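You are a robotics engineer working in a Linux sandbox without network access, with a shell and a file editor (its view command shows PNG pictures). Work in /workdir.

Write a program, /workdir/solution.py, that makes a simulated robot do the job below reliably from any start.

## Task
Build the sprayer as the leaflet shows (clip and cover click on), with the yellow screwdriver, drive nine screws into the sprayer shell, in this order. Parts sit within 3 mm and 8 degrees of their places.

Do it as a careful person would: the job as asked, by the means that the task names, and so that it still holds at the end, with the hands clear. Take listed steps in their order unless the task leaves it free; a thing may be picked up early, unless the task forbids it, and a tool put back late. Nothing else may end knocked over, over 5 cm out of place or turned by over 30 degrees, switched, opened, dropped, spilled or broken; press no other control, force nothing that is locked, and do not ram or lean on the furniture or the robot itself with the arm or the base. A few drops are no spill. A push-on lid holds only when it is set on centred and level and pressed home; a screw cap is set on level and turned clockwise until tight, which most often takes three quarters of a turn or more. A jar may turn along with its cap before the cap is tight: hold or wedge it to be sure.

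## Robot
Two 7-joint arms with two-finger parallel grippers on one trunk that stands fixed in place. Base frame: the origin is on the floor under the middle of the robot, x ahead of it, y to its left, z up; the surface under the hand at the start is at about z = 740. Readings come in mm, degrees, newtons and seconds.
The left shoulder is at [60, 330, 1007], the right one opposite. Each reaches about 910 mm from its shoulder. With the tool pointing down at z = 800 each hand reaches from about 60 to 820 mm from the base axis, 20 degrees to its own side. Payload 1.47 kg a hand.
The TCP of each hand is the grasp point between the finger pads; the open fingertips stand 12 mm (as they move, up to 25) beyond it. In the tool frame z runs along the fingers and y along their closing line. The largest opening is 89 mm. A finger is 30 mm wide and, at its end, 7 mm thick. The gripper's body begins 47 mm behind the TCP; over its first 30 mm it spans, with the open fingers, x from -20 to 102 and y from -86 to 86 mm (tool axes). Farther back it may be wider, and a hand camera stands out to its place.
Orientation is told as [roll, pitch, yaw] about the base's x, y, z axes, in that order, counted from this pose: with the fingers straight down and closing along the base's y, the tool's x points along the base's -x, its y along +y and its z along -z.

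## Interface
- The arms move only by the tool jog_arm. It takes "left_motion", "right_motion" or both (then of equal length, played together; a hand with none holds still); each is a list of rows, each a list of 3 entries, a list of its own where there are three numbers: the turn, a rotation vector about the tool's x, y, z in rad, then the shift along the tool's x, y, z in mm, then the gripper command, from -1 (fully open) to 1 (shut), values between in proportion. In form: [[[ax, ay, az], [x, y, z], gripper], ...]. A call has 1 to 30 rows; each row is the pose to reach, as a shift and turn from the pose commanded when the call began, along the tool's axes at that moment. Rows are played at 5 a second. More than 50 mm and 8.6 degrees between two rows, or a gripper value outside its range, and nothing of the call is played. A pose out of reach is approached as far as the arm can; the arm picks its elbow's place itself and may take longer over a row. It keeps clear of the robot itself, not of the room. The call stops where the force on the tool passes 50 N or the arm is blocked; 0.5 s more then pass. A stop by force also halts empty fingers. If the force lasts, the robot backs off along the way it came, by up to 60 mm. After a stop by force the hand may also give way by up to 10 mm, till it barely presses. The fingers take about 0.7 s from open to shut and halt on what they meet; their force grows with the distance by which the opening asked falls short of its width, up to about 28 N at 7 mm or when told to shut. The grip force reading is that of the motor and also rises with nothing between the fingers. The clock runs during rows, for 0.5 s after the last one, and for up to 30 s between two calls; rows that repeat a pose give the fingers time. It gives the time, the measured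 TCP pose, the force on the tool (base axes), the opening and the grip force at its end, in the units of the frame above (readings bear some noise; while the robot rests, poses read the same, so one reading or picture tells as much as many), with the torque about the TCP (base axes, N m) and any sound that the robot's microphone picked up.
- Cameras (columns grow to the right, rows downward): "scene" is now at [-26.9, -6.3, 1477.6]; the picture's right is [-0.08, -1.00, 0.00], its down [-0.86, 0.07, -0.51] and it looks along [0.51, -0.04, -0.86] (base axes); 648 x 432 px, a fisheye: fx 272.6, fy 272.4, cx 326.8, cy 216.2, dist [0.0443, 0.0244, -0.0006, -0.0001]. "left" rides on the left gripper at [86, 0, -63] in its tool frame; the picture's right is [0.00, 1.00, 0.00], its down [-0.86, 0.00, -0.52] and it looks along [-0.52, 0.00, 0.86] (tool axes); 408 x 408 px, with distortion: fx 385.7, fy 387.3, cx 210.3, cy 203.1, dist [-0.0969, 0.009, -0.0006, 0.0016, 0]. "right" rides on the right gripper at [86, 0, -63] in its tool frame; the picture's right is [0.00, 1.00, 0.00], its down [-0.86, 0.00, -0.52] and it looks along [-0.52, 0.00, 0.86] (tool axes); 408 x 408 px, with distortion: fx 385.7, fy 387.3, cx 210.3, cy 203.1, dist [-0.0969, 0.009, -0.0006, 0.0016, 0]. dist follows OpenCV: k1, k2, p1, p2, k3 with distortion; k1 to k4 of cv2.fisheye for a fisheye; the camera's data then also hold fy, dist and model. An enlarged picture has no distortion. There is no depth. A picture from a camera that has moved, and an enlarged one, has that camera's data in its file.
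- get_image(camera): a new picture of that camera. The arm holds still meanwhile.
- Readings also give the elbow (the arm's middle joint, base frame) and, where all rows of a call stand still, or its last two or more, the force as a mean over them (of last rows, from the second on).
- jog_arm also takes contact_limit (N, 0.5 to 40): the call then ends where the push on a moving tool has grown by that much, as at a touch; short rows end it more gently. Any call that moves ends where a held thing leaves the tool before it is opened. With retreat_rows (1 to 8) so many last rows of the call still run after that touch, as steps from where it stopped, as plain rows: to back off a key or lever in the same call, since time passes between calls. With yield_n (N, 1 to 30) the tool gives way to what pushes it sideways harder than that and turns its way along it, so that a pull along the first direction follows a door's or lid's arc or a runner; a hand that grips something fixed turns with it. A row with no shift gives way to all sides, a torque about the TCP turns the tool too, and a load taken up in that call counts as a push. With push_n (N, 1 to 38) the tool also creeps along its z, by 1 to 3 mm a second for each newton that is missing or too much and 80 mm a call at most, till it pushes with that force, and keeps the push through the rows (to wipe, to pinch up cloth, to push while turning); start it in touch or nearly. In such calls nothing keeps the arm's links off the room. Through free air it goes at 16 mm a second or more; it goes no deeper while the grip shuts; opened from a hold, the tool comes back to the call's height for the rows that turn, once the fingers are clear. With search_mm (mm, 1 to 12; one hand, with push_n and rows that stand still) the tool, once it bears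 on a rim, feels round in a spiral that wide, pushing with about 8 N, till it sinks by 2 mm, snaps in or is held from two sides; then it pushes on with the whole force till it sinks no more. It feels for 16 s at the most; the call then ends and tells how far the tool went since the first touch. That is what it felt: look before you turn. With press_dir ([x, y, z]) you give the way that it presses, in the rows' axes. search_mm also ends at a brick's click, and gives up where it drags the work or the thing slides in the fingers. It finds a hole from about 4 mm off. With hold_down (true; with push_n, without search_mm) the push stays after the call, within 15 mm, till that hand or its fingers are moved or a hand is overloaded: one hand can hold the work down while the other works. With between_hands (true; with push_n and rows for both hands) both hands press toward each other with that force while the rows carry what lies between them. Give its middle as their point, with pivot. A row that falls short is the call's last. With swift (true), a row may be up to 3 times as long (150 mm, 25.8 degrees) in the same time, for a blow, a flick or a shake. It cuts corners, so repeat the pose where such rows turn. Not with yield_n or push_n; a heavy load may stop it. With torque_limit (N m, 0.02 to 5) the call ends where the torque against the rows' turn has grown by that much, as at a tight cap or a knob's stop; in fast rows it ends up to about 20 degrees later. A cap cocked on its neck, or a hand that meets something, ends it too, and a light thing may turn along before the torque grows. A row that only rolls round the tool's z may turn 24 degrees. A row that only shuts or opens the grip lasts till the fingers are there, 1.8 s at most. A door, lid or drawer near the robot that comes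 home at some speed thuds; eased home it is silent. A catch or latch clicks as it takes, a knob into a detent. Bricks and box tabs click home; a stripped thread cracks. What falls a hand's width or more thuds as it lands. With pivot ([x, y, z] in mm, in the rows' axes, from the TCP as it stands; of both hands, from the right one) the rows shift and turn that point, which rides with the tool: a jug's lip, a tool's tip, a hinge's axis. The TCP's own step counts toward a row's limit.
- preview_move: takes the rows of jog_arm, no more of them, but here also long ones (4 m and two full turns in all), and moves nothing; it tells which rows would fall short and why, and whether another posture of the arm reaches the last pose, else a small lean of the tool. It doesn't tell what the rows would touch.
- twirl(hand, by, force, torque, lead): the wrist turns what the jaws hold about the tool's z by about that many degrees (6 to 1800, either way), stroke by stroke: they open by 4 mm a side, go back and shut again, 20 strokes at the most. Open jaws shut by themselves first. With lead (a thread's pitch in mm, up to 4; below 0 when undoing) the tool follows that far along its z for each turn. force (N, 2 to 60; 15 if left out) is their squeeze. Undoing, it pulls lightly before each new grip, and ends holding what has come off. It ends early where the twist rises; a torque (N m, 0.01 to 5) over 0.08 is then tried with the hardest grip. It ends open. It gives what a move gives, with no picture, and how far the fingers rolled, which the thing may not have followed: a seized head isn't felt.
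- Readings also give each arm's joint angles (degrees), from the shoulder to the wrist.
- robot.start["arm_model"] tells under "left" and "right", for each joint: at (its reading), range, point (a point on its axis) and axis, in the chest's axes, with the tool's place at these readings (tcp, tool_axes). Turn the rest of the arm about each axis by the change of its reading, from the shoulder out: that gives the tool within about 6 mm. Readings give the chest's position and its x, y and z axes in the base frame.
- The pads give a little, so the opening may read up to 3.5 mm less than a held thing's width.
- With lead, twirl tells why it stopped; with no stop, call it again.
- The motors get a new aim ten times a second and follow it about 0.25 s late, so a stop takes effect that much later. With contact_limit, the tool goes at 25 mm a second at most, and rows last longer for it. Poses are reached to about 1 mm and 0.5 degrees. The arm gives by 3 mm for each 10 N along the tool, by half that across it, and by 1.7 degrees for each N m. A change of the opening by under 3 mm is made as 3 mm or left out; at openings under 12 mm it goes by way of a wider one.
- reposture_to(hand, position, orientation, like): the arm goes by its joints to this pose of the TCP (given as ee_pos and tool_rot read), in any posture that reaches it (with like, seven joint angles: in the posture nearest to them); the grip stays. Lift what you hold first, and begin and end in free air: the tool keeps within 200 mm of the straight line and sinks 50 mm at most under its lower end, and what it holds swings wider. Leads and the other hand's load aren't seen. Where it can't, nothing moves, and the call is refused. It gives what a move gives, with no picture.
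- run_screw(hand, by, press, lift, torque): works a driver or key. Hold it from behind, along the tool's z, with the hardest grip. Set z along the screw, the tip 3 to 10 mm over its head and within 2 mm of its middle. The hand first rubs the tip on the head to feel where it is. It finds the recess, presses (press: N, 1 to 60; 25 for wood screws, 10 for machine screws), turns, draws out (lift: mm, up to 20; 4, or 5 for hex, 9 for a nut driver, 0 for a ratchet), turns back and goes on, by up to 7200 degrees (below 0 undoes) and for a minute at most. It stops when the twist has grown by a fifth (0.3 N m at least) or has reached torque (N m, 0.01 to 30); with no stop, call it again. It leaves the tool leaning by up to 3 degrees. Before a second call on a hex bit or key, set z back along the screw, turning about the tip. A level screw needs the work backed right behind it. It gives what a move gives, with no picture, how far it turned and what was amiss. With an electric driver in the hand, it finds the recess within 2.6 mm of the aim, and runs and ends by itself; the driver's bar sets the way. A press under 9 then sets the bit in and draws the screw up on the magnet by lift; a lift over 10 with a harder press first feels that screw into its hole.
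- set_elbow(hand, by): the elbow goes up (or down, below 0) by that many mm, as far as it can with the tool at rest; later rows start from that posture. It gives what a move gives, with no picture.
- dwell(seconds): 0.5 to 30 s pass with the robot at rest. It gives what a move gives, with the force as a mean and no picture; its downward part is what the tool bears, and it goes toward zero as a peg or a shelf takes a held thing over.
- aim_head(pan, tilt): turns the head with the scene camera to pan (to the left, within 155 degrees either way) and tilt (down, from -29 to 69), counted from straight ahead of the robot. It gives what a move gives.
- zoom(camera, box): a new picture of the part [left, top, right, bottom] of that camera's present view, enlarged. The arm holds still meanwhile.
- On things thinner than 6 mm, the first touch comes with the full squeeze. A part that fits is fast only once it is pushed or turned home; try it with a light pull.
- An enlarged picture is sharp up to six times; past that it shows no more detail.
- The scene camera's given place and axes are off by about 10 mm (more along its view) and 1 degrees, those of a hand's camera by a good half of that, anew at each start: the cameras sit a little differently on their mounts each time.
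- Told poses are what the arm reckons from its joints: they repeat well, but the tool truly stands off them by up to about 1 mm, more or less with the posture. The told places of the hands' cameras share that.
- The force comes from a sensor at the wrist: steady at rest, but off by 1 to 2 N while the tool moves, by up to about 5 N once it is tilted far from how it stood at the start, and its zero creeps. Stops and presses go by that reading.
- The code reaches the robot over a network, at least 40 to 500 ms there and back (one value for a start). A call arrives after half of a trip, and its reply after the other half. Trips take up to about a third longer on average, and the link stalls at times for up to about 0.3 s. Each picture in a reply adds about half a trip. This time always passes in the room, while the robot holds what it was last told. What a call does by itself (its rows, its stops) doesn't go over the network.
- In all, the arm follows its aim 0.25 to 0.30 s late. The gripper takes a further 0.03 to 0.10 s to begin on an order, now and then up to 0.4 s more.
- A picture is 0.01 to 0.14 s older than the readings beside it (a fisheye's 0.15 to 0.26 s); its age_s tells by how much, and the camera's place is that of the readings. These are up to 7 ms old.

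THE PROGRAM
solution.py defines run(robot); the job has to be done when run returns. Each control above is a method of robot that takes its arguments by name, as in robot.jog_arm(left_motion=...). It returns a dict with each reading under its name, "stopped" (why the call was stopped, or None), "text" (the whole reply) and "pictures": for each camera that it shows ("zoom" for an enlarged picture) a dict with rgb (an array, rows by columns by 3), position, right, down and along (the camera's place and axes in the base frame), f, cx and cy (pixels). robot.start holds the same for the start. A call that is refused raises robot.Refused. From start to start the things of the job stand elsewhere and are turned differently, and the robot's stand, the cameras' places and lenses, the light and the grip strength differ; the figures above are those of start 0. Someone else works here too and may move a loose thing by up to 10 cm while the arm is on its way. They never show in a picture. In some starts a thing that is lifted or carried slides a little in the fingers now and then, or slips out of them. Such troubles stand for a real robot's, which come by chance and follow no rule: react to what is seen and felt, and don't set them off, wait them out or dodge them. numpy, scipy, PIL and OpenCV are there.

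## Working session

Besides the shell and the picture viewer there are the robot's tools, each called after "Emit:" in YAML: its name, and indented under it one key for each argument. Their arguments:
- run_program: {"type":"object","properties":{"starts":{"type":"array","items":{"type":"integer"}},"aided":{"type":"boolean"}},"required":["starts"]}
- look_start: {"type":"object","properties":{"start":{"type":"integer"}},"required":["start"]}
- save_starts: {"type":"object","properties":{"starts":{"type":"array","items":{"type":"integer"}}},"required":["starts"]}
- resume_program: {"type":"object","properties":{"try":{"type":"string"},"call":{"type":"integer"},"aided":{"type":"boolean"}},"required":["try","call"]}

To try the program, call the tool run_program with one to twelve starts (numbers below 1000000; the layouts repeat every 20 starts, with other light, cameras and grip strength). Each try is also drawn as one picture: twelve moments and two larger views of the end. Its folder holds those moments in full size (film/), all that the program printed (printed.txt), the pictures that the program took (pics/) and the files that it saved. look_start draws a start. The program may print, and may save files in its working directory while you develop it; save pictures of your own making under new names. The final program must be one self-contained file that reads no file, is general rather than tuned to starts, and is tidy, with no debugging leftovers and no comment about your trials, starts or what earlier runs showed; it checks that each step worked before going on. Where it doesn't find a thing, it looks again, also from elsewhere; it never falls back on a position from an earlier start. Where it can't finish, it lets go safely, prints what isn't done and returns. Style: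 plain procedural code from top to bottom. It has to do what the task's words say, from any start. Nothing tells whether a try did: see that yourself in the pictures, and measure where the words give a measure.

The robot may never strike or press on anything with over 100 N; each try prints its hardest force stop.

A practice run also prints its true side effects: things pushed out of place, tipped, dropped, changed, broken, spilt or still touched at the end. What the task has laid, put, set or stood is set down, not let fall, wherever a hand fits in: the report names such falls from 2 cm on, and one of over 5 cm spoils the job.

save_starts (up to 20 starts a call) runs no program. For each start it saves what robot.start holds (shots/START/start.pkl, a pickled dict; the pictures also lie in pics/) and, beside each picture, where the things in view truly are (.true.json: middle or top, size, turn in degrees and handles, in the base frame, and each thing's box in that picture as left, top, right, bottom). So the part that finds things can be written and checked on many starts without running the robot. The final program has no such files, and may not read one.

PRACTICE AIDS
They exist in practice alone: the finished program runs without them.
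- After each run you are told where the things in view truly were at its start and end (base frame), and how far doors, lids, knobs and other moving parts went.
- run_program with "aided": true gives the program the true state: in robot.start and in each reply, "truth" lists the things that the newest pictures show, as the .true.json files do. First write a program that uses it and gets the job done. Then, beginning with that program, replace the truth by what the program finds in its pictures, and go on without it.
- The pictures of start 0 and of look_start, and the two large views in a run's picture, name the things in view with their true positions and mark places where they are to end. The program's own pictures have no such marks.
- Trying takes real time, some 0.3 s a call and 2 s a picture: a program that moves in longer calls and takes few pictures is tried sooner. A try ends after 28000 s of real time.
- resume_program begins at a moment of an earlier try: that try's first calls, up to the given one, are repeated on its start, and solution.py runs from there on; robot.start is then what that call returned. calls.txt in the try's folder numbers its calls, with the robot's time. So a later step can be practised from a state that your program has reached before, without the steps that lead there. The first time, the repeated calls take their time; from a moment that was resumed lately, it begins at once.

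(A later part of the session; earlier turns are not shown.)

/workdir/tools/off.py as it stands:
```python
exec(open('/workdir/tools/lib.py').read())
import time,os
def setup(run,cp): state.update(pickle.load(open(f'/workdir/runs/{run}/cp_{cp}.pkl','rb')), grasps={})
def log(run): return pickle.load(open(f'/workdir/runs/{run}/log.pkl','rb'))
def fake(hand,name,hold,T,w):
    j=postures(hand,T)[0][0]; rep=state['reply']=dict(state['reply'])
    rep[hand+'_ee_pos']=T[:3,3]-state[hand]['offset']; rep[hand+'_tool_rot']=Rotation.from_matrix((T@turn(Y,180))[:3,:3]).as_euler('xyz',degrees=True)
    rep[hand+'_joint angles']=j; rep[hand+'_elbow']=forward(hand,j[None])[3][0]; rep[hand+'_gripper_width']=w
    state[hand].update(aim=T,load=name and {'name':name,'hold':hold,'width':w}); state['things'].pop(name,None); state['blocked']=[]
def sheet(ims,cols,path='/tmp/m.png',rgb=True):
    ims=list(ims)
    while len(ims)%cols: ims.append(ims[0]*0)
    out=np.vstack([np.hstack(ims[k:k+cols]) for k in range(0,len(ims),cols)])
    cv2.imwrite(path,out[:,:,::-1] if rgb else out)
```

```bash
cd /workdir; cat src/60_plan.py; sed -n 1,230p src/70_steps.py
```

```text
# ---------------------------------------------------------------- choosing a grasp

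def contact_map(pieces, axis, width):
    """Points of a thing's middle plane where both pads would touch it, and where something stands out between them."""
    size = np.abs(corners_of(pieces)).max() + 2
    line = np.arange(-size, size, 0.7)
    first, second = np.eye(3)[axis == 0]
    points = (line[:, None, None] * first + line[None, :, None] * second).reshape(-1, 3)
    half = np.array([1e4 * (1 - cast([(pieces, np.eye(4))], side * 1e4 * axis, points - side * 1e4 * axis)[0]) for side in (-1, 1)])
    return points[(np.abs(half - width / 2) < 0.01 * width + 0.02).all(0)], points[(half > width / 2 + 1.2).any(0)], 0.7 ** 2


def grasps_of(name):
    """For each closing axis the frames of the fingertips, in the thing's axes, that hold it, and the cost of each."""
    if name in state["grasps"]:
        return state["grasps"][name]
    families, (pieces, middle) = [], HANDLES.get(name, (SHAPES[name], np.zeros(3)))
    sideways, depths = (a.ravel() for a in np.meshgrid(np.arange(-12, 13, 3.0), np.arange(-14, 24, 1.0)))
    for axis, width in GRIPS[name]:
        by_edges = name in SLABS and width > 5
        touch, bulge, area = contact_map(SLABS[name] if by_edges else pieces, axis, width)
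        frames, costs, ways = [], [], []
        for angle in range(0, 360, 5):
            along = apply(turn(axis, angle), np.roll(axis, 1))
            frame = np.eye(4)
            frame[:3, :3] = np.array([np.cross(axis, along), axis, along]).T
            (x, z), (bulge_x, bulge_z) = ((p @ frame[:3, 0] - sideways[:, None], p @ along - depths[:, None]) for p in (touch, bulge))
            covered = (np.abs(x) < 14.5) & (z < -1.5) & (z > -38) & (np.abs(x) + z < 11.5)
            held = covered.sum(1) * area
            worth = held / (held + 0.4 * min(len(touch) * area, 150))
            lever = np.abs((covered * x).sum(1) / np.maximum(covered.sum(1), 1) + sideways)
            good = (worth > 0.2) & ~((np.abs(bulge_x) < 15.5) & (bulge_z < 0.7)).any(1)
            for half in (0, 180):
                some = np.tile(frame @ turn(Z, half), (good.sum(), 1, 1))
                some[:, :3, 3] = middle + sideways[good, None] * frame[:3, 0] + depths[good, None] * along
                frames.append(some)
                costs.append((4 * (1 - worth) + lever / 15 + np.abs(sideways) / 25 + 2 * by_edges)[good])
                ways.append(np.full(good.sum(), 2 * angle + half // 180))
        families.append({"width": width, "frames": np.vstack(frames), "costs": np.hstack(costs), "ways": np.hstack(ways)})
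    state["grasps"] = {name: families}
    return families


def opened(width, margin):
    return max(width + 2 * margin, 13)


def finger_costs(name, pose, family, seating):
    """The cost of each grasp of a thing at a pose for want of room, and by how much it must be let go too high."""
    tips = pose @ family["frames"]
    lean = np.degrees(np.arccos(np.clip(-tips[:, 2, 2], -1, 1)))
    usable = (lean < 66) & (np.abs(tips[:, 2, 1]) < 0.7)
    chart = heights(pose[:3, 3], 75, 0.5, [name])
    points = finger_points(family["width"], opened(family["width"], 2.5 if seating else 3.5))
    tight, roomy = np.full((2, len(tips)), -99.0)
    tight[usable] = clearance(widened(chart, 1), tips[usable], points) - 0.6
    allowance = 3 if seating and name in ROLL_AXES else 0
    usable &= tight >= -allowance
    roomy[usable] = clearance(widened(chart, 2), tips[usable], points) - 1.6
    drop = np.clip(-tight, 0, allowance)
    return np.where(usable, (lean / 60) ** 2 + lean / 150 + 2 * np.abs(tips[:, 2, 1]) + 0.3 * drop + 0.5 * ramp(roomy, 0, -2), np.inf), drop


def shortlist(family, costs):
    """The cheapest grasp for each way of pointing the hand."""
    order = np.argsort(costs)[:np.isfinite(costs).sum()]
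    return order[np.unique(family["ways"][order], return_index=True)[1]]


def reach_costs(hand, poses):
    """The cost of poses for an arm, which must also get a little way above them."""
    if not len(poses):
        return np.zeros(0)
    ease = postures(hand, np.vstack([poses, raised(poses, 70)]))[1].reshape(2, -1).min(0)
    return np.where(ease > 0, (1 - ease) ** 2, np.inf)


def holds_for(name, stations, memory):
    """The grasps that leave the fingers room at each (pose, seating) station of a thing, with their costs."""
    options = []
    for index, family in enumerate(grasps_of(name)):
        costs = family["costs"]
        for pose, seating in stations:
            key = (pose.tobytes(), seating, index)
            if key not in memory:
                memory[key] = finger_costs(name, pose, family, seating)
            costs, drop = costs + memory[key][0], memory[key][1]
        for k in shortlist(family, costs):
            hold = family["frames"][k] @ shift(0, 0, -tip_reach(family["width"]))
            options.append({"cost": costs[k], "hold": hold, "width": family["width"], "drop": drop[k], "goal": pose})
    return options


def room_costs(name, poses):
    """The cost of poses at which the gripper's body comes close to another thing, or at which it has met one before."""
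    room = headroom(poses, body_points(max(width for _, width in GRIPS[name]) + 10), [name])
    costs = np.where(room > (-9 if name == "driver" else -1.5), np.interp(room, [-9, 0, 3], [3, 1, 0]), np.inf)
    for pose in state["blocked"]:
        costs += 2 * (np.linalg.norm((poses - pose)[:, :3] * [40, 40, 40, 1], axis=(1, 2)) < 12)
    return costs


def cheapest(name, options, start, goal=None):
    """The best of the options that an arm can reach at both ends, with that arm; None where there is none."""
    best = None
    if options:
        holds = np.array([option["hold"] for option in options])
        goals = np.array([option["goal"] if goal is None else goal for option in options])
        basis = [option["cost"] for option in options] + room_costs(name, start @ holds) + room_costs(name, goals @ holds)
        for hand in HANDS:
            costs = basis.copy()
            for poses in (start @ holds, goals @ holds):
                near = np.isfinite(costs)
                costs[near] += reach_costs(hand, poses[near])
            k = costs.argmin()
            if costs[k] < (np.inf if best is None else best["cost"]):
                best = dict(options[k], cost=costs[k], hand=hand, goal=goals[k])
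    return best


def free_spots(name, count):
    """Places on the bare bench with much room about them that both arms reach well."""
    cells = map_cells()
    clear = (state["bare"] > 0) & (height_at(heights(np.array([600, 0]), 800, MAP_CELL, [name]), cells) == TABLE)
    room = cv2.distanceTransform(clear.astype(np.uint8), cv2.DIST_L2, 5) * MAP_CELL
    far = np.max([np.linalg.norm(cells - state["arm_model"][hand]["point"][0][:2], axis=-1) for hand in HANDS], axis=0)
    merit = np.where(room > span(name) / 2 + 12, np.minimum(room, 50) - 0.25 * np.maximum(far - 600, 0) - 0.01 * far, -np.inf)
    spots = []
    while len(spots) < count and np.isfinite(merit.max()):
        spots.append(cells[np.unravel_index(merit.argmax(), merit.shape)])
        merit[np.linalg.norm(cells - spots[-1], axis=-1) < 120] = -np.inf
    return spots


def seats_of(name):
    seat = state["things"]["nest"] if name == "shell" else state["things"]["shell"] @ shift(SEATS[name])
    return [seat, seat @ turn(Z, 180)] if name in REVERSIBLE and name not in state["cradled"] else [seat]


def is_at(name, seat, pose):
    distance, angle = gap(seat, pose)
    return distance < 2.5 and angle < min(7, 380 / span(name))


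def in_seat(name):
    return name in state["things"] and any(is_at(name, seat, state["things"][name]) for seat in seats_of(name))


def into_seat(name, start, memory):
    return [option for seat in seats_of(name) for option in holds_for(name, [(start, False), (seat, True)], memory)]


def stops_for(name):
    """Yields groups of poses, alike but for their yaw, in which a thing can be left to be grasped anew."""
    if name in SLABS and "board" in state["things"]:
        for lie in (UPRIGHT, ON_REAR, ON_FRONT) if name == "green" else (UPRIGHT, ON_LEFT, ON_RIGHT):
            spot = apply(state["things"]["board"], CRADLES[name])
            yield [resting(name, state["things"]["board"] @ turn(Z, yaw) @ lie, spot, TABLE + 8) for yaw in (0, 180)]
    for spot in free_spots(name, 4):
        for lie in LIES[name][name in SLABS:]:
            yield [resting(name, turn(Z, yaw) @ lie, spot, TABLE) for yaw in range(0, 360, 30)]


def relay(name, start, memory):
    """The best carry to a stop from which a thing gets into its seat, or at least lies better."""
    best = None
    for count, stops in enumerate(stops_for(name)):
        if count >= len(LIES[name]) and best is not None and best["cost"] < 14:
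            break
        there, onward = holds_for(name, [(start, False), (stops[0], True)], memory), into_seat(name, stops[0], memory)
        for stop in stops:
            first = cheapest(name, there, start, stop) if max(gap(start, stop)) > 25 else None
            if first is not None:
                second = cheapest(name, onward, stop)
                cost = first["cost"] + (second["cost"] if second else 20 - 3 * stop[2, 2] + 9 * (stop[2, :3] @ start[2, :3] > 0.9))
                if best is None or cost < best["cost"]:
                    best = dict(first, cost=cost)
    return best


def plan(name):
    """The next carry of a part: into its seat, or where that can't be done well, to a stop on the bench; or None."""
    start, memory = state["things"][name], {}
    direct = cheapest(name, into_seat(name, start, memory), start)
    if direct is None or direct["cost"] > 6 and name not in state["cradled"]:
        detour = relay(name, start, memory)
        if detour is not None and (direct is None or detour["cost"] < direct["cost"] + 2):
            return dict(detour, final=False)
    if direct is None: say("TROUBLE no plan for", name)
    return direct and dict(direct, final=True)


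def over_well(well, yaw, above):
    """The pose of the driver upright with its nose so far above the mouth of a well."""
    return shift(apply(state["things"]["cover"], WELLS[well]) + [0, 0, NOSE + above]) @ turn(Z, yaw) @ turn(Y, 90)


def driver_hold(along, lean, depth):
    """A hold on the driver's side near its waist, leaning towards the nose, with the hand's camera towards the rear end."""
    return shift(HANDLES["driver"][1] + along * X) @ turn(Y, 180 - lean) @ shift(0, 0, depth - tip_reach(34))


def upright_cost(hand, hold):
    """The cost for an arm of getting the driver upright into all wells, and the best yaw for that."""
    yaws = range(0, 360, 10)
    poses = np.array([over_well(well, yaw, above) @ hold for yaw in yaws for well, above in ((0, -8), (3, -8), (7, -8), (8, -8), (4, 30))])
    ease = postures(hand, poses)[1]
    costs = np.where((ease > 0.1) & (headroom(poses, body_points(34), ["driver"]) > 5), 3 * (1 - ease) ** 2, np.inf)
    costs = costs.reshape(len(yaws), -1).max(1)
    return costs.min(), yaws[costs.argmin()]


def driver_grasps(start, goal, reach):
    """The best side grasps on the driver within reach of its centre of weight. It is round, so the hand may roll about it."""
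    grid = np.array(np.meshgrid(np.arange(-reach, reach + 1, 6.0), range(-10, 26, 5), [6, 9, 13], np.arange(-21, 22, 3.5))).reshape(4, -1).T
    holds, rolls = np.array([driver_hold(*row[:3]) for row in grid]), np.array([turn(X, roll) for roll in grid[:, 3]])
    costs = np.abs(grid - [0, 20, 13, 0]) @ [0.12, 0.01, 0.08, 0.03]
    for pose in (start, goal):
        chart = widened(heights(pose[:3, 3], 130, 0.5, ["driver"]), 1.5)
        costs[clearance(chart, pose @ rolls @ holds @ shift(0, 0, tip_reach(34)), finger_points(34, 41)) < 1] = np.inf
        free = np.isfinite(costs)
        costs[free] += room_costs("driver", (pose @ rolls @ holds)[free]) if free.any() else 0
    return [{"cost": costs[k], "hold": holds[k], "lean": grid[k, 1], "start": start @ rolls[k], "goal": goal @ rolls[k],
             "width": 34, "sag": abs(grid[k, 0])} for k in np.argsort(costs)[:min(np.isfinite(costs).sum(), 400)]]


def driver_carry(start, goal, upright):
    """A grasp with which an arm gets the driver to a goal, and before that upright into every well if that is asked; or None."""
    options, best = driver_grasps(start, goal, 12 if upright else 42), None
    for hand in HANDS if options else ():
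        by_lean = {lean: upright_cost(hand, driver_hold(0, lean, 10))[0] if upright else 0 for lean in {each["lean"] for each in options}}
        costs = [each["cost"] + by_lean[each["lean"]] for each in options] + sum(
            reach_costs(hand, np.array([each[end] @ each["hold"] for each in options])) for end in ("start", "goal")) / 2
        for k in np.argsort(costs)[:min(np.isfinite(costs).sum(), 5)]:
            cost, yaw = upright_cost(hand, options[k]["hold"]) if upright else (0, None)
            cost += costs[k] - by_lean[options[k]["lean"]]
            if cost < (np.inf if best is None else best["cost"]):
                best = dict(options[k], cost=cost, hand=hand, yaw=yaw)
    return best


def plan_driver(home, upright):
    """The next carry of the driver: by way of the wells if asked, and home if it can be; or else to a stop on the bench."""
    start = state["things"]["driver"]
    carry = driver_carry(start, home, upright) or upright and driver_carry(start, start, True)
    if carry:
        return carry
    take_stock()
    for spot in free_spots("driver", 2):
        for yaw in heading(start[:3, 0]) + np.array([0, 45, -45, 90, -90, 135, -135, 180]):
            stop = resting("driver", turn(Z, yaw), spot, TABLE)
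            carry = driver_carry(stop, stop if upright else home, upright) and driver_carry(start, stop, False)
            if carry:
                return carry
    raise Trouble("there is no way to grasp the driver")


# ---------------------------------------------------------------- looking closely

def close_views(hand, name, pose):
    """Enlarged pictures of a thing by a hand's camera from where that is."""
    if name in MARKS:
        return [keep(view, name) for view in look_at_bosses(hand, pose)]
    return [keep(look(hand, pose[:3, 3], span(name) * 1.25 + 36), name)]


def anchored(views):
    """The views that a hand has just taken, shifted so that the housing in the nest shows just where it is known to be."""
    name = "cover" if "cover" in state["done"] else "shell"
    if name not in state["things"]:
        return views
    pose = state["things"][name]
    offset = marks_offset(name, keep(look(views[0]["camera"], pose[:3, 3], 260), "anchor"), pose)
    return [dict(view, pose=shift(-offset) @ view["pose"]) for view in views]


def viewpoints(hand, point, distance, tilts):
    """Tool poses from which the hand's camera looks at a point, the camera's poses, and their costs."""
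    poses = np.array([viewpoint(hand, point, distance + extra, yaw, tilt)
                      for extra in (0, 90) for tilt in tilts for yaw in range(0, 360, 20)])
    ease = postures(hand, poses)[1]
    room = headroom(poses, np.vstack([body_points(89), finger_points(20, 89)[::9] + [0, 0, 25]]))
    sights = poses @ state[hand]["mount"]
    far = np.linalg.norm(sights[:, :3, 3] - point, axis=1) / distance
    return poses, sights, np.where((ease > 0.05) & (room > 10), 3 * (far - 1) + (1 - ease) ** 2, np.inf)


def best_pair(hand, poses, sights, costs):
    """Two of the viewpoints with a good angle between them and little turning of the wrist: their cost and their indices."""
    apart = np.degrees(np.arccos(np.clip(sights[:, :3, 2] @ sights[:, :3, 2].T, -1, 1)))
    roll = postures(hand, poses)[0][:, 6]
    pairs = (costs + np.abs(roll - reading(hand, "joint angles")[6]) / 500)[:, None] + costs + np.abs(roll[:, None] - roll) / 500
    pairs += 5 * ramp(apart, 55, 0)
    return pairs.min(), list(np.unravel_index(pairs.argmin(), pairs.shape))


def visit(name, pose, hand=None):
    """Takes a camera to two sides of a thing in turn and yields its hand: the given one if it gets there well.

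    A circuit board is not looked at edge on, and the green one, once it has fallen, from the side with the chips.
    """
    options = {}
    for each in HANDS:
        poses, sights, costs = viewpoints(each, pose[:3, 3], max(200, 1.35 * span(name)), (31, 15, 0, -12, -24))
        facing = sights[:, :3, 2] @ pose[:3, :3] @ GRIPS[name][0][0]
        unclear = ramp(facing if name == "green" and name in state["lost"] else np.abs(facing), 0.33, 0.1) * (name in SLABS)
        cost, pair = best_pair(each, poses, sights, costs + ramp(sights[:, 2, 2], -0.7, -0.5) + 2 * unclear)
        options[each] = cost, poses[pair]
    hand = min(HANDS, key=lambda each: options[each][0] - 2 * (each == hand))
    park(other(hand))
    for station in options[hand][1] if np.isfinite(options[hand][0]) else ():
        travel(hand, station)
        yield hand


def views_of(name, pose, hand=None, correct=list):
    """Close pictures of a thing from two sides, each set with the given correction; none where no camera gets near."""
    return [view for each in visit(name, pose, hand) for view in correct(close_views(each, name, pose))]


def look_down(point, distance, field):
    """A picture of a point from straight above, or from as near to that as a hand gets."""
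    options = []
    for hand in HANDS:
        poses, sights, costs = viewpoints(hand, point, distance, (31, 15, 0))
        costs += np.abs(postures(hand, poses)[0][:, 6] - reading(hand, "joint angles")[6]) / 200 + 20 * np.hypot(*sights[:, :2, 2].T)
        options.append((costs.min() + gap(tool(hand), shift(point))[0] / 300, hand, poses[costs.argmin()]))
    cost, hand, pose = min(options, key=lambda option: option[0])
    if not np.isfinite(cost):
        raise Trouble("no camera can get above the place")
    park(other(hand))
    set_opening(hand, 89)
    travel(hand, pose)
    return keep(look(hand, point, field), "down")


def settle(name, pose, views, freedom=(4, 4, 8, 4, 4, 2)):
    """Fits a thing that is near the given pose. Returns the merit, 2 at the very best, and the pose."""
    if name in MARKS:
        return fit_marks(name, pose, views, np.array(freedom, float))
    return merit_of(name, pose, views, freedom, WIDE[1:])


def grounded(name, pose):
    """The pose with the thing set exactly on the bench or in its cradle, where it is within the error of the pictures from there."""
    for lie in LIES[name]:
        flat = shift(pose[:3, 3]) @ swing(pose[:3, :3] @ lie[2, :3], Z) @ shift(-pose[:3, 3]) @ pose
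        flat = resting(name, flat, pose[:3, 3], support_level(pose[:3, 3]) + 2 * (name in state["cradled"]))
        if gap(flat, pose)[0] < 1.1 and gap(flat, pose)[1] < 2.5:
            return flat
    return pose


def fit_near(name, believed, views):
    """The merit and the pose of a thing that lies about where it is believed to, but perhaps quite differently."""
    point, reach = believed[:3, 3], max(15, 0.25 * span(name))
    fits = [settle(name, believed, views)]
    if name in MARKS:
        fits += [settle(name, raised(believed, up), views, (15, 15, 8, 15, 15, 15)) for up in (0, -12, 25, 50) if fits[0][0] < 2]
        return ranked(fits)[0]
    fits.append(settle(name, search(name, views[0], point, 10, [believed], neighbours(name, believed))[0][1], views))
    if name not in state["cradled"] and (name != "driver" or ranked(fits)[0][0] < 1.4):
        fits.append(best_fit(name, views, point, reach, LIES[name]))
    if ranked(fits)[0][0] < (1.3 if name in state["cradled"] else 1.65):
        merit, pose = tumbled_fit(name, views, point, reach + 5)
        say("   tumbled", merit, "against", ranked(fits)[0][0])
        fits.append((merit - 0.05, pose))
    return ranked(fits)[0]


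def right_way_round(name, pose, views):
    """Of the poses that look nearly like the given one, that which suits the views best when each is taken by itself."""
    if name not in LOOKALIKES:
        return pose
    poses = [pose] + [pose @ step for step in LOOKALIKES[name]]
    best = np.argmax([sum(merit_of(name, each, [view], [2] * 6, WIDE[2:])[0] for view in views) for each in poses])
    if best: say("   TURNED", name, best)
    return settle(name, poses[best], views)[1] if best else pose


def inspect(name):
    """Finds out exactly how a thing lies, where it is believed to be or close by. Returns whether it is there."""
    for _ in range(2):
        believed = state["things"][name]
        views = views_of(name, believed)
        if not views:
            return False
        merit, pose = fit_near(name, believed, views)
        say("inspect", name, views[0]["camera"], merit, pose[:3, 3], ypr_(pose), "moved", np.array(gap(believed, pose)), "ground", np.array(gap(pose, grounded(name, pose))), truth_of(name))
        views[0]["fit"], views[0]["believed"], views[0]["things"], views[0]["truth"] = pose, believed, dict(state["things"]), TRUTH.get(NAMES.get(name))
        if merit > 0.9:
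            state["things"][name] = grounded(name, right_way_round(name, pose, views))
        if merit < 0.9 or (gap(believed, pose) < np.array([10, 45 if name in SLABS else 360])).all():
            break
    return merit > 1.1


def rough_places(name, views, near):
    """Rough poses of a thing that was lost at a point, by its colours in some views; those about that point first."""
    chart = widened(heights(near, 310, 2), 4)
    spots = [(point, view) for point, view in colour_spots(name, views)
             if np.linalg.norm(point - near) < 300 and height_at(chart, point) < TABLE + 75][:5]
    points = [on_level(view, project(view, point), min(height_at(chart, point), TABLE + 35) + 8) for point, view in spots]
    say("  spots", name, views[0]["camera"], np.array(points), "near", near)
    return [shift(point) for point in sorted(points, key=lambda point: np.linalg.norm((point - near)[:2]) > 100 + span(name))]


def guesses(name, near):
    """Yields poses at which to look for a thing: where the bench has changed, about where it last was, and then all over."""
    nest = state["things"]["nest"][:3, 3]
    for point in [nest] if near is None else [near, nest]:
        if name not in HANDLES:
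            yield from rough_places(name, changes_in([keep(view, "survey") for view in survey()]), point)[:3]
        view = look_down(point * [1, 1, 0] + [0, 0, TABLE], 380, 400)
        yield from places_by_marks(name, [view], 9) if name in MARKS else rough_places(name, [view], point)
        yield from places_of(name, survey(), near)


def sightings(name):
    """Looks for a thing where it is believed to be, then wherever it may have got to. Yields its pose whenever it shows closely."""
    things = state["things"]
    if name in things and inspect(name):
        yield things[name]
    if name in state["cradled"]:
        before = things.get(name)
        take_stock()
        if name in things and (before is None or gap(before, things[name])[0] > 5) and inspect(name):
            yield things[name]
        state["cradled"].discard(name)
    if name in things:
        state["lost"][name] = things.pop(name)[:3, 3]
    for pose in guesses(name, state["lost"].get(name)):
        things[name] = pose
        if inspect(name):
            yield things[name]
        del things[name]
    raise Missing(f"the {name} was not found where it can be grasped")


def refit_shell():
    """The shell has some play in its nest: finds out again just where it is."""
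    pose = state["things"]["shell"]
    merit, fitted = settle("shell", pose, views_of("shell", pose), (0.01, 0.01, 1, 3, 3, 0.01))
    if merit > 1.1:
        state["things"]["shell"] = fitted
    say(" refit shell", merit, fitted[:3, 3] - pose[:3, 3], gap(pose, fitted)[1], fitted[:3, 3])


def refit_nest():
    """Finds out exactly where the empty nest is."""
    for _ in range(3):
        pose = state["things"]["nest"]
        fitted, share = refine(STOPS, pose, views_of("shell", pose), np.array([0.01, 0.01, 3, 9, 9, 0.01]),
                               neighbours("nest", pose), (9, 6, *WIDE))
        say(" refit nest", share, fitted[:3, 3], heading(fitted[:3, 0]), np.array(gap(pose, fitted)))
        state["things"]["nest"] = levelled(fitted)
        if share > 0.3 and gap(pose, fitted)[0] < 2:
            return
    raise Trouble("the nest was not made out")


# ---------------------------------------------------------------- the load between the fingers

def load_pose(hand):
    return tool(hand) @ inverse(state[hand]["load"]["hold"])


def holds_on(hand):
    width = state[hand]["load"]["width"]
    return reading(hand, "gripper_width") > width - min(4, 0.6 * width)


def check_grip(hand):
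    if not holds_on(hand):
        raise Trouble(f"the {state[hand]['load']['name']} has slipped out of the fingers")


def held_as(hand, name, pose):
    """The hold on a thing that lay at the pose, once the pads have centred it and laid themselves flat on it."""
    hold = inverse(pose) @ tool(hand)
    axis = max((axis for axis, _ in GRIPS[name]), key=lambda axis: abs(axis @ hold[:3, 1]))
    middle = np.array(HANDLES[name][1]) if name in HANDLES else np.zeros(3)
    tips = apply(hold, [0, 0, 20])
    hold = shift(tips) @ swing(hold[:3, 1], axis * np.sign(axis @ hold[:3, 1])) @ shift(-tips) @ hold
    return shift(axis * (axis @ (middle - tips))) @ hold
```

```bash
cd /workdir; sed -n 231,660p src/70_steps.py; cat src/80_run.py src/dev.py
```

```text
def glance(hand):
    """Fits the load in the hand's own camera. Returns by how many mm it has moved there since the last glance."""
    load = state[hand]["load"]
    if load["name"] in MARKS:
        return 0
    shape, before = SHAPES[load["name"]], load.get("seen", inverse(load["hold"]))
    view, = close_views(hand, load["name"], tool(hand) @ before)
    fitted, share = refine(shape, tool(hand) @ before, [view], np.array([1, 5, 1, 2, 0.5, 2]), axes=tool(hand))
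    pixels = [project(view, apply(pose, corners_of(shape))) for pose in (tool(hand) @ before, fitted)]
    moved = np.linalg.norm(pixels[1] - pixels[0], axis=1).max() / scale_at(view, fitted[:3, 3])
    say("   glance", load["name"], "moved", moved, "share", share, load.get("share"), (inverse(tool(hand)) @ fitted)[:3, 3] - before[:3, 3], "w", reading(hand, "gripper_width"))
    view["fit"], view["hold"] = fitted, load["hold"]
    lost_sight = share < load.get("share", 0.85) - 0.25
    load.update(seen=inverse(tool(hand)) @ fitted, share=share)
    return np.inf if lost_sight else moved


def arm_balls(pose, elbow):
    """Balls about a gripper, its camera and its forearm, as rows of middle and radius."""
    middles = np.vstack([apply(pose, [[0, 0, 0], [0, 0, -60], [90, 0, -80], [0, 0, -130], [0, 0, -210]]),
                         np.linspace(apply(pose, [0, 0, -290]), elbow, 5)])
    return np.column_stack([middles, [50, 75, 35, 65, 60] + [65] * 5])


def watch_points(name):
    """The points of a thing that show best how it is held, and how wide a picture of them should be."""
    if name == "driver":
        return np.outer([NOSE, 80, 70, 60], X), 150
    return MARKS.get(name, corners_of(SHAPES[name])), span(name) * 1.25 + 30


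def watch_places(hand, held, elbow):
    """The other hand's viewpoints on the load of a hand that is at the pose held, with costs for what is in the way."""
    watcher, name, pose = other(hand), state[hand]["load"]["name"], held @ inverse(state[hand]["load"]["hold"])
    points, field = apply(pose, watch_points(name)[0]), watch_points(name)[1]
    poses, sights, costs = viewpoints(watcher, points.mean(0), max(230, 1.2 * field), (0, -12, -24, -36))
    corners = apply(pose, corners_of(SHAPES[name]))
    busy = np.vstack([arm_balls(held, elbow), np.column_stack([corners, np.full(len(corners), 15)])])
    hiders = gripper_at(held, reading(hand, "gripper_width")) + [(SHAPES[name], pose)] * (name == "driver")
    own_elbow = np.array(state["arm_model"][watcher]["point"][0]) + state["chest"] + [60, 0, 280]
    for k in np.nonzero(np.isfinite(costs))[0]:
        balls = np.vstack([arm_balls(blend(poses[k], parking(watcher), share), own_elbow) for share in (0, 0.15, 0.3, 0.5)])
        apart = (np.linalg.norm(balls[:, None, :3] - busy[:, :3], axis=2) - balls[:, 3:] - busy[:, 3]).min()
        hidden = np.mean(cast(hiders, sights[k, :3, 3], points - sights[k, :3, 3])[0] < 0.985) if apart > 20 else 1
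        costs[k] += np.inf if hidden > 0.8 else ramp(apart, 70, 20) + 4 * hidden
    return poses, sights, costs


def show_poses(hand):
    """Poses about the nest, the best first, at which the other hand's camera gets at a hand's load."""
    middle, nest = load_pose(hand)[:3, 3], state["things"]["nest"][:3, 3]
    poses = np.array([shift(nest[0] + x, nest[1] + y, middle[2] + 25) @ turn(Z, yaw) @ shift(-middle) @ state[hand]["aim"]
                      for x in (-50, 30, 110) for y in (-120, 0, 120) for yaw in range(-120, 121, 30)])
    joints, ease = postures(hand, poses)
    elbows, options = forward(hand, joints)[3], []
    for k in np.nonzero((ease > 0.2) & (room_for(hand, poses) > 10))[0]:
        cost = best_pair(other(hand), *watch_places(hand, poses[k], elbows[k]))[0] + sum(gap(poses[k], state[hand]["aim"])) / 200 - ease[k]
        options += [(-cost, poses[k])] if np.isfinite(cost) else []
    say("   show", np.array([-c for c, _ in ranked(options)[:4]]))
    return [pose for _, pose in ranked(options)[:8] if way_to(hand, pose) is not None]


def watch_views(hand):
    """Pictures of a hand's load from two sides, by the other hand; none where that can't get near."""
    watcher, name, pose = other(hand), state[hand]["load"]["name"], load_pose(hand)
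    points, field = watch_points(name)
    poses, sights, costs = watch_places(hand, tool(hand), reading(hand, "elbow"))
    set_opening(watcher, 89)
    views = {}
    for _ in range(12):
        cost, pair = best_pair(watcher, poses, sights, costs)
        waiting = [k for k in pair if k not in views]
        if not np.isfinite(cost) or not waiting:
            break
        way = clear_way_to(watcher, poses[waiting[0]])
        if way is None or play(watcher, way):
            say("   watcher blocked", way is None)
            costs[waiting[0]] = np.inf
        else:
            middle = apply(pose, points.mean(0))
            views[waiting[0]] = anchored(close_views(watcher, name, pose) if name in MARKS else [keep(look(watcher, middle, field), "watch")])
        park(watcher)
    say("   watch cost", cost, len(views))
    return sum(views.values(), [])


def fit_load(hand, views):
    """The share of a load's outline that the views bear out, and its pose, which may have slid and turned between the pads."""
    name, best = state[hand]["load"]["name"], (-1, load_pose(hand))
    count = 3 if name in MARKS else span(name) // 14
    slides = [shift(0, 0, 4)] + [shift(x, 0, 0) for x in (-9, -4, 4, 9)]
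    slides += [turn(Y, k * 360 / span(name)) for k in np.arange(-count, count + 1)]
    pads = tool(hand) @ shift(0, 0, 15)
    while True:
        fits = []
        for start in [pads @ slide @ inverse(pads) @ best[1] for slide in slides]:
            if name in MARKS:
                merit, pose = settle(name, start, views, (4, 2, 0.05, 0.05, 4, 4))
                fits.append((0.6 * merit, pose))
            else:
                fits.append(refine(SHAPES[name], start, views, np.array([2, 12, 2, 5, 1.5, 5]), axes=pads)[::-1])
        say("   fits", np.array([s for s, _ in fits]))
        found = max(fits, key=lambda pair: pair[0] - 0.003 * sum(gap(pair[1], load_pose(hand))))
        if found[0] < best[0] + 0.06:
            return best
        best = found


def measure_hold(hand):
    """Lets the other hand's camera measure how the load is held, and corrects the hold. Returns by how many mm."""
    load = state[hand]["load"]
    name, views = load["name"], watch_views(hand)
    for pose in [] if views else show_poses(hand)[:3]:
        travel(hand, pose)
        views = watch_views(hand)
        if views:
            break
    check_grip(hand)
    pose, points = load_pose(hand), watch_points(name)[0]
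    if name not in HANDLES:
        views += anchored(close_views(hand, name, pose))
    keep({"views": views, "pose": pose, "load": dict(load), "tool": tool(hand), "things": dict(state["things"])}, "measure")
    share, fitted = fit_load(hand, views)
    slid = np.linalg.norm(apply(fitted, points) - apply(pose, points), axis=1).mean()
    say("   watch", name, share, "slid", slid, (apply(fitted, points[0] * (name == "driver")) - apply(pose, points[0] * (name == "driver"))) @ tool(hand)[:3, :3], np.degrees(rotation_vector(inverse(tool(hand)) @ fitted @ load["hold"])), truth_of(name), pose[:3, 3], fitted[:3, 3])
    trust = np.interp(slid, [0.8, 2], [0.5, 1]) * (share > (0.5 if name == "driver" else 0.6))
    hold = inverse(blend(pose, fitted, trust)) @ tool(hand)
    load.update(hold=hold, seen=inverse(hold), sure=True)
    glance(hand)
    return trust * slid


# ---------------------------------------------------------------- picking and placing

def lower(hand, goal, limit, step=5):
    """Lets the hand down towards a goal until something pushes back. Returns how far above the goal it stays."""
    stop = move(hand, goal, step=step, contact_limit=limit)
    say("   lower", limit, bool(stop), "off", tool(hand)[:3, 3] - goal[:3, 3], "F", reading(hand, "wrist_force"))
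    return tool(hand)[2, 3] - goal[2, 3]


def lift(hand, by):
    if move(hand, raised(state[hand]["aim"], by), step=15) not in (None, "fell short"):
        raise Trouble(f"the {hand} hand was stopped as it rose")


def pick(name, carry):
    hand, hold, pose = carry["hand"], carry["hold"], state["things"][name]
    park(other(hand))
    set_opening(hand, opened(carry["width"], 3.5))
    travel(hand, raised(pose @ hold, 90 if name in MARKS else 40))
    merit, seen = settle(name, pose, close_views(hand, name, pose), (0.01, 0.01, 1, 2, 2, 0.01))
    seen = shift(seen[:3, 3] - pose[:3, 3]) @ pose
    say("  hover", merit, seen[:3, 3] - pose[:3, 3], gap(seen, pose)[1])
    if merit < 0.35 or gap(seen, pose)[0] > 2.5:
        raise Trouble(f"the {name} has moved")
    home_in(hand, raised(seen @ hold, 20))
    extra = 4 * (name in SLABS and carry["width"] > 5)
    high = lower(hand, raised(seen @ hold, -extra), 5) - extra
    if high > 1.7:
        state["blocked"].append(seen @ hold)
    if high > (1.7 if name in state["cradled"] else 4):
        raise Trouble(f"the fingers met something beside the {name}")
    width = set_opening(hand, 0)
    say("  width", width, carry["width"], reading(hand, "grip_force"), reading(hand, "wrist_force"))
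    if not carry["width"] - min(2.5, 0.6 * carry["width"]) < width < carry["width"] + 1.5:
        raise Trouble(f"the fingers missed the {name}")
    state[hand]["load"] = {"name": name, "hold": held_as(hand, name, seen), "width": carry["width"], "from": seen,
                           "sag": carry.get("sag", 0)}
    state[hand]["load"]["sure"] = name not in HANDLES and glance(hand) < 1.8 and high < 1.7
    del state["things"][name]
    state["cradled"].discard(name)
    state["heard"] = ""
    lift(hand, 25)


def release(hand):
    load = state[hand]["load"]
    state["things"][load["name"]] = load_pose(hand)
    state[hand]["load"] = None
    set_opening(hand, opened(load["width"], 2.5))
    lift(hand, 40)


def aims(hand, hover, tolerance):
    """Yields where to aim, try by try, with a load that has to find its way in: first along the barrel, then all round.

    Each time the load is first brought to the hover pose. Its hold is measured where it may have slid, and after some misses.
    """
    angles = np.radians(heading(state["things"]["nest"][:3, 0]) + np.array([180, 0, 60, 240, 120, 300]))
    ring = list(np.column_stack([np.cos(angles), np.sin(angles), np.zeros(6)]))
    offsets = np.array([0 * X, 0 * X] + ring + [0 * X] + [2 * way for way in ring])
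    load, misses = state[hand]["load"], 0
    for _ in range(20):
        travel(hand, hover @ load["hold"])
        check_grip(hand)
        if misses in (1, 8) or not load["sure"] or glance(hand) > tolerance:
            if measure_hold(hand) > 2:
                misses = min(misses, 1)
            travel(hand, hover @ load["hold"])
        yield offsets[misses % len(offsets)]
        misses += 1


def clicked():
    """Whether a catch has been heard to take since the last pick, and has not come undone again."""
    return state["heard"].rfind("snap") > state["heard"].rfind("pop")


def wriggle(hand, goal):
    """Sways the hand under a light push for as long as that lets it sink towards a goal. Returns how far above it stays."""
    high, gain = tool(hand)[2, 3] - goal[2, 3], np.inf
    while high > 1.6 and gain > 0.5:
        sway = [shift(state["things"]["nest"][:3, :3] @ [2.5 * np.sin(2 * phase), 2 * np.sin(phase), 0])
                for phase in np.arange(1, 21) * np.pi / 10]
        play(hand, [step @ raised(goal, high) for step in sway], push_n=3, press_dir=(-tool(hand)[2, :3]).tolist())
        gain, high = high - (tool(hand)[2, 3] - goal[2, 3]), tool(hand)[2, 3] - goal[2, 3]
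        say("   wriggle", high)
    return high


def place(hand, goal, snug, drop=0):
    """Sets the load down at a goal. Where that is snug and the load lands on an edge, measures the hold and feels around."""
    load = state[hand]["load"]
    name = load["name"]
    above = 30 if name == "shell" else 24
    for attempt, offset in enumerate(aims(hand, raised(goal, 40), 1.2)):
        target = shift(0.9 * offset) @ raised(goal @ load["hold"], drop)
        home_in(hand, raised(target, above))
        below = 3 if snug else 10
        high = lower(hand, raised(target, -below), 7 if snug and name not in HANDLES else 3.5) - below
        check_grip(hand)
        if snug and name == "shell":
            high = wriggle(hand, target)
        say("   placed", name, attempt, high, load_pose(hand)[:3, 3] - goal[:3, 3])
        if high < (3 if name in ("shell", *PRESS_POINTS) else 1.6) or clicked() or attempt > 1 and not snug:
            release(hand)
            return
        lift(hand, above - high)
    raise Trouble(f"the {name} does not go down into its place")


def let_go(hand):
    """Frees a hand of its load: puts it back where it came from, or failing that sets it down where it is."""
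    load = state[hand]["load"]
    try:
        play(hand, [state[hand]["aim"]] * 2)
        check_grip(hand)
        place(hand, load["from"], False)
    except Trouble as trouble:
        say("  let go:", trouble)
        if state[hand]["load"] and holds_on(hand):
            lower(hand, raised(state[hand]["aim"], TABLE - load_pose(hand)[2, 3]), 4)
            release(hand)
        elif state[hand]["load"]:
            state["lost"][load["name"]] = load_pose(hand)[:3, 3]
            state[hand]["load"] = None


def recover():
    """Gets both hands empty and clear after a step has gone wrong."""
    for hand in sorted(HANDS, key=lambda hand: bool(state[hand]["load"])):
        if state[hand]["load"]:
            let_go(hand)
        if state[hand]["grip"] == 1:
            set_opening(hand, opened(float(reading(hand, "gripper_width")), 2.5))
        rise(hand, 30)
        park(hand)


def press(name, point, force):
    """Presses straight down on a point of a thing with shut fingers."""
    target = apply(state["things"][name], point)
    poses = np.array([shift(target) @ pointing_down(yaw) @ shift(0, 0, -tip_reach(0)) for yaw in range(0, 360, 30)])
    costs = np.array([reach_costs(hand, poses) + room_costs(name, poses) for hand in HANDS])
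    side, k = np.unravel_index(costs.argmin(), costs.shape)
    hand = HANDS[side]
    park(other(hand))
    set_opening(hand, 0)
    travel(hand, raised(poses[k], 20))
    home_in(hand, raised(poses[k], 10))
    lower(hand, raised(poses[k], -5), 4)
    lower(hand, raised(poses[k], -20), force, 1)
    lift(hand, 40)


def click_on(name):
    """Presses a part until its catch is heard."""
    for force, point in zip((30, 38, 38), PRESS_POINTS[name]):
        press(name, point, force)
        if clicked():
            return
    raise Trouble(f"the {name} does not click")


def seat_fit(name, seat, views):
    """The merit and the pose of a part in its seat, or close by where that fits the views clearly better."""
    merit, pose = settle(name, seat, views, (4, 4, 4, 3, 3, 3))
    fits = [(merit, raised(pose, max(0, seat[2, 3] - pose[2, 3])))]
    if name not in MARKS:
        fits.append(merit_of(name, seat, views, (1, 1, 1, 0.5, 0.5, 0.3), WIDE[3:]))
        merit, pose = settle(name, search_in_depth(name, views, seat[:3, 3], 12, [seat])[0][1], views, (8, 8, 8, 3, 3, 3))
        fits.append((merit - 0.2, pose))
    return ranked(fits)[0]


def sits(name, hand=None):
    """Looks whether a part is in its seat. Where it shows beside that, its pose is noted."""
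    seat = min(seats_of(name), key=lambda seat: gap(seat, state["things"][name])[1])
    views = views_of(name, seat, hand, list if name in MARKS else anchored)
    merit, pose = seat_fit(name, seat, views)
    say(" seated", name, views[0]["camera"], merit, (inverse(seat) @ pose)[:3, 3], ypr_(inverse(seat) @ pose))
    there = merit > 0.8 and is_at(name, seat, pose)
    state["things"][name] = seat if there or merit <= 0.8 else pose
    return there


def fit_part(name):
    """Takes a part one carry further. Returns whether it is then in its seat."""
    carry = next(filter(None, (in_seat(name) or plan(name) for _ in sightings(name))))
    if not in_seat(name):
        hand = carry["hand"]
        say(" plan", name, hand, carry["final"], carry["cost"], carry["width"], carry["drop"], "hold", carry["hold"][:3, 3], carry["hold"][:3, 2],
            "tool z", (state["things"][name] @ carry["hold"])[:3, 2], "goal", carry["goal"][:3, 3], carry["goal"][2, :3])
        pick(name, carry)
        lead_in = shift(COVER_LEAD_IN if name == "cover" and carry["final"] else [0, 0, 0])
        place(hand, carry["goal"] @ lead_in, carry["final"] or name in SLABS, carry["drop"])
        if not carry["final"] or not sits(name, hand):
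            return False
    if name in PRESS_POINTS:
        click_on(name)
        return sits(name)
    return True


def check_part(name):
    """Looks whether a part is still in its seat, and puts it in anew if not. Returns whether it is then there."""
    return in_seat(name) and sits(name) or fit_part(name)


# ---------------------------------------------------------------- the screws

def look_into(well):
    """Looks straight down a well. Returns how far off it is from where it was thought to be, and whether it has its screw.

    A screw's head shows as a disc in a dark ring, while an empty well darkens to its middle.
    """
    mouth = apply(state["things"]["cover"], WELLS[well])
    view = look_down(mouth, 180, 25)
    view["mouth"] = mouth
    spots = find_wells(view, mouth)
    if not len(spots):
        raise Trouble("a well of the cover was not made out")
    middle = spots[np.linalg.norm(spots - project(view, mouth), axis=1).argmin()]
    rows, columns = np.indices(view["rgb"].shape[:2])
    image, contrasts = grey(view), []
    for across in np.arange(-0.6, 0.61, 0.2):
        for down in np.arange(-0.6, 0.61, 0.2):
            out = np.hypot((columns - middle[0]) / scale_at(view, mouth) - across, (rows - middle[1]) / scale_at(view, mouth) - down)
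            contrasts.append(1 - image[(out > 2.5) & (out < 2.75)].mean() / image[(out > 1.6) & (out < 2.1)].mean())
    say("  screw at", view["camera"], on_level(view, middle, mouth[2]) - mouth, view["pose"][2, 2])
    say("  screw contrast", well, max(contrasts))
    return on_level(view, middle, mouth[2]) - mouth, max(contrasts) > 0.15


def empty_wells():
    """The wells that have no screw. Corrects the place of the cover on the way."""
    offsets, screwed = zip(*map(look_into, WELL_ORDER))
    state["things"]["cover"] = shift(np.median(offsets, axis=0)) @ state["things"]["cover"]
    return [well for well, done in zip(WELL_ORDER, screwed) if not done]


def drive_screw(hand, well, yaw):
    """Finds a well with the driver's nose and pushes until the screw is in."""
    load = state[hand]["load"]
    for attempt, offset in enumerate(aims(hand, over_well(well, yaw, 15), 2)):
        mouth = shift(1.3 * offset) @ over_well(well, yaw, 0) @ load["hold"]
        home_in(hand, raised(mouth, 5))
        depth = 14 - lower(hand, raised(mouth, -14), 4, 3)
        check_grip(hand)
        say("  well", well, attempt, "depth", depth)
        if 2.5 < depth < 12:
            play(hand, [state[hand]["aim"]] * 9, push_n=12, press_dir=(-tool(hand)[2, :3]).tolist())
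            say("  pushed", tool(hand)[:3, 3] - mouth[:3, 3], reading(hand, "wrist_force"))
            load["hold"] = inverse(over_well(well, yaw, -WELL_DEPTH)) @ raised(mouth, tool(hand)[2, 3] - mouth[2, 3])
            lift(hand, 34)
            return
        lift(hand, 7 + max(depth, 0))
    raise Trouble("the driver does not find its way into a well")


def level_over_cover(hand, yaw):
    """Brings the driver level over the cover if the arm can, so that it is upright only well away from the bench's edge."""
    pose = shift(apply(state["things"]["cover"], [0, 20, 45])) @ turn(Z, yaw) @ state[hand]["load"]["hold"]
    say("  level", way_to(hand, pose) is not None)
    if postures(hand, pose)[1][0] > 0.1 and way_to(hand, pose) is not None:
        travel(hand, pose)


def drive_screws():
    """Drives the screws that are still missing and lays the driver back. Returns whether there was nothing left to do."""
    wells = empty_wells()
    start = next(sightings("driver"))
    home = state.get("home", start)
    if not wells and gap(start, home)[0] < 25 and gap(start, home)[1] < 15:
        return True
    carry = plan_driver(home, bool(wells))
    hand = carry["hand"]
    state["things"]["driver"] = carry["start"]
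    say(" plan driver", hand, carry["cost"], carry["yaw"], carry["hold"][:3, 3], carry["hold"][:3, 2], carry["goal"][:3, 3])
    pick("driver", carry)
    state["home"] = home
    if carry["yaw"] is not None:
        level_over_cover(hand, carry["yaw"])
        for well in wells:
            drive_screw(hand, well, carry["yaw"])
        level_over_cover(hand, carry["yaw"])
    place(hand, carry["goal"], False)
    state["things"]["driver"] = unrolled("driver", carry["goal"])
    return False


# ---------------------------------------------------------------- the job

def persist(step, *arguments):
    """Repeats a step for as long as it answers no or runs into trouble, after which the hands are first got clear."""
    reason, troubled, patience = "it did not come out right", False, 12
    while patience > 0:
        patience -= 1
        try:
            if troubled:
                recover()
            troubled = False
            if step(*arguments) in (None, True):
                return
        except Exception as trouble:
            say("TROUBLE", trouble, state["reply"]["t"], "" if isinstance(trouble, Trouble) else "BUG " + traceback.format_exc())
            reason, troubled = trouble, True
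            patience -= 4 * isinstance(trouble, Missing)
    raise Trouble(reason)


def take_step(name):
    """Does one step of the leaflet, with the checks that belong before it."""
    if name == "screws":
        persist(drive_screws)
    elif name in SEATS:
        if name == "cover":
            for part in UNLATCHED:
                persist(check_part, part)
        if name in ("filter", "cover"):
            persist(refit_shell)
        persist(fit_part, name)
    elif not in_seat("shell"):
        persist(refit_nest)
        persist(fit_part, "shell")
        state["things"]["shell"] = levelled(state["things"]["shell"])
        persist(refit_shell)


def run(robot):
    """Builds the sprayer, drives its screws and leaves the hands clear."""
    steps = ["shell", *SEATS, "screws"]
    try:
        begin(robot)
        persist(calibrate)
        persist(take_stock)
        for name in steps:
            checkpoint(name)
            take_step(name)
            state["done"].append(name)
    except Trouble as trouble:
        say("FAILED", trouble)
        print(f"Stopped: {trouble}. Not done: {', '.join(name for name in steps if name not in state['done'])}.")
    try:
        persist(recover)
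    except Trouble as trouble:
        say("FAILED", trouble)
        print(f"The hands could not be got clear: {trouble}.")
    say("DONE", state["done"][-1:], state["reply"]["t"], time.process_time())


import pickle, time
LOG = []
OUT = open('out.txt', 'w', buffering=1)
NAMES={'motor':'pump motor','head':'pump head','clip':'orange motor clip','filter':'line filter','green':'green circuit board','jet':'brass jet','lamp':'blue lamp board','black':'black contact','red':'red contact','cell':'sprayer cell','switch':'teal micro switch','driver':'yellow screwdriver','cover':'sprayer cover','shell':'sprayer shell'}
def say(*a):
    print(*[np.round(x, 2).tolist() if isinstance(x, (np.ndarray, float, np.floating)) else x for x in a], file=OUT)
def keep(view, tag):
    for t in state["reply"].get('truth') or []: TRUTH[t['name']] = t
    view['tag'] = tag; LOG.append(view); return view
def dump():
    pickle.dump(LOG, open('log.pkl', 'wb'))
def keep_state():
    LOG.append({'tag': 'state', 'state': {k: v for k, v in state.items() if k not in ('robot', 'grasps')}})
TRUTH = {}
def truth_of(name):
    t = TRUTH.get(NAMES.get(name))
    return ("TRUE", t.get("centre"), t.get("yaw"), t.get("tilt")) if t else ""
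def ypr_(p): return Rotation.from_matrix(p[:3,:3]).as_euler('ZYX',degrees=True)
COUNT, KEYS = [0], set()
CHAOS = {"calls": 0}
import traceback
def checkpoint(tag):
    say("CHECKPOINT", tag, COUNT[0], state["reply"]["t"])
    say("=====", tag, state["reply"]["t"], time.process_time())
    pickle.dump({k: v for k, v in state.items() if k not in ('robot', 'grasps')}, open('cp_%s.pkl' % tag, 'wb'))
def restore(robot, path):
    state.update(pickle.load(open(path, 'rb')), robot=robot, grasps={})
whole = run
def job(robot, resume=None, until=None):
    try:
        if not resume:
            return whole(robot)
        restore(robot, resume)
        try:
            for name in ["shell", *SEATS, "screws"]:
                if name in state["done"] or name == "shell" and state["done"]: continue
                checkpoint(name)
                take_step(name)
                state["done"].append(name)
                if name == until: break
        except Trouble as trouble:
            say("FAILED", trouble)
        persist(recover)
        say("DONE", state["done"][-1:], state["reply"]["t"], time.process_time())
    finally:
        keep_state(); dump()
```

```bash
cd /workdir; cat > /tmp/c1.py <<'E'
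exec(open('/workdir/tools/off.py').read())
L=log('041_start88')
c=[v for v in L if v.get('tag')=='cell']
print(len(c))
sheet([cv2.resize(v['rgb'],(260,260)) for v in c],6)
E
python /tmp/c1.py
```

```text
18
```

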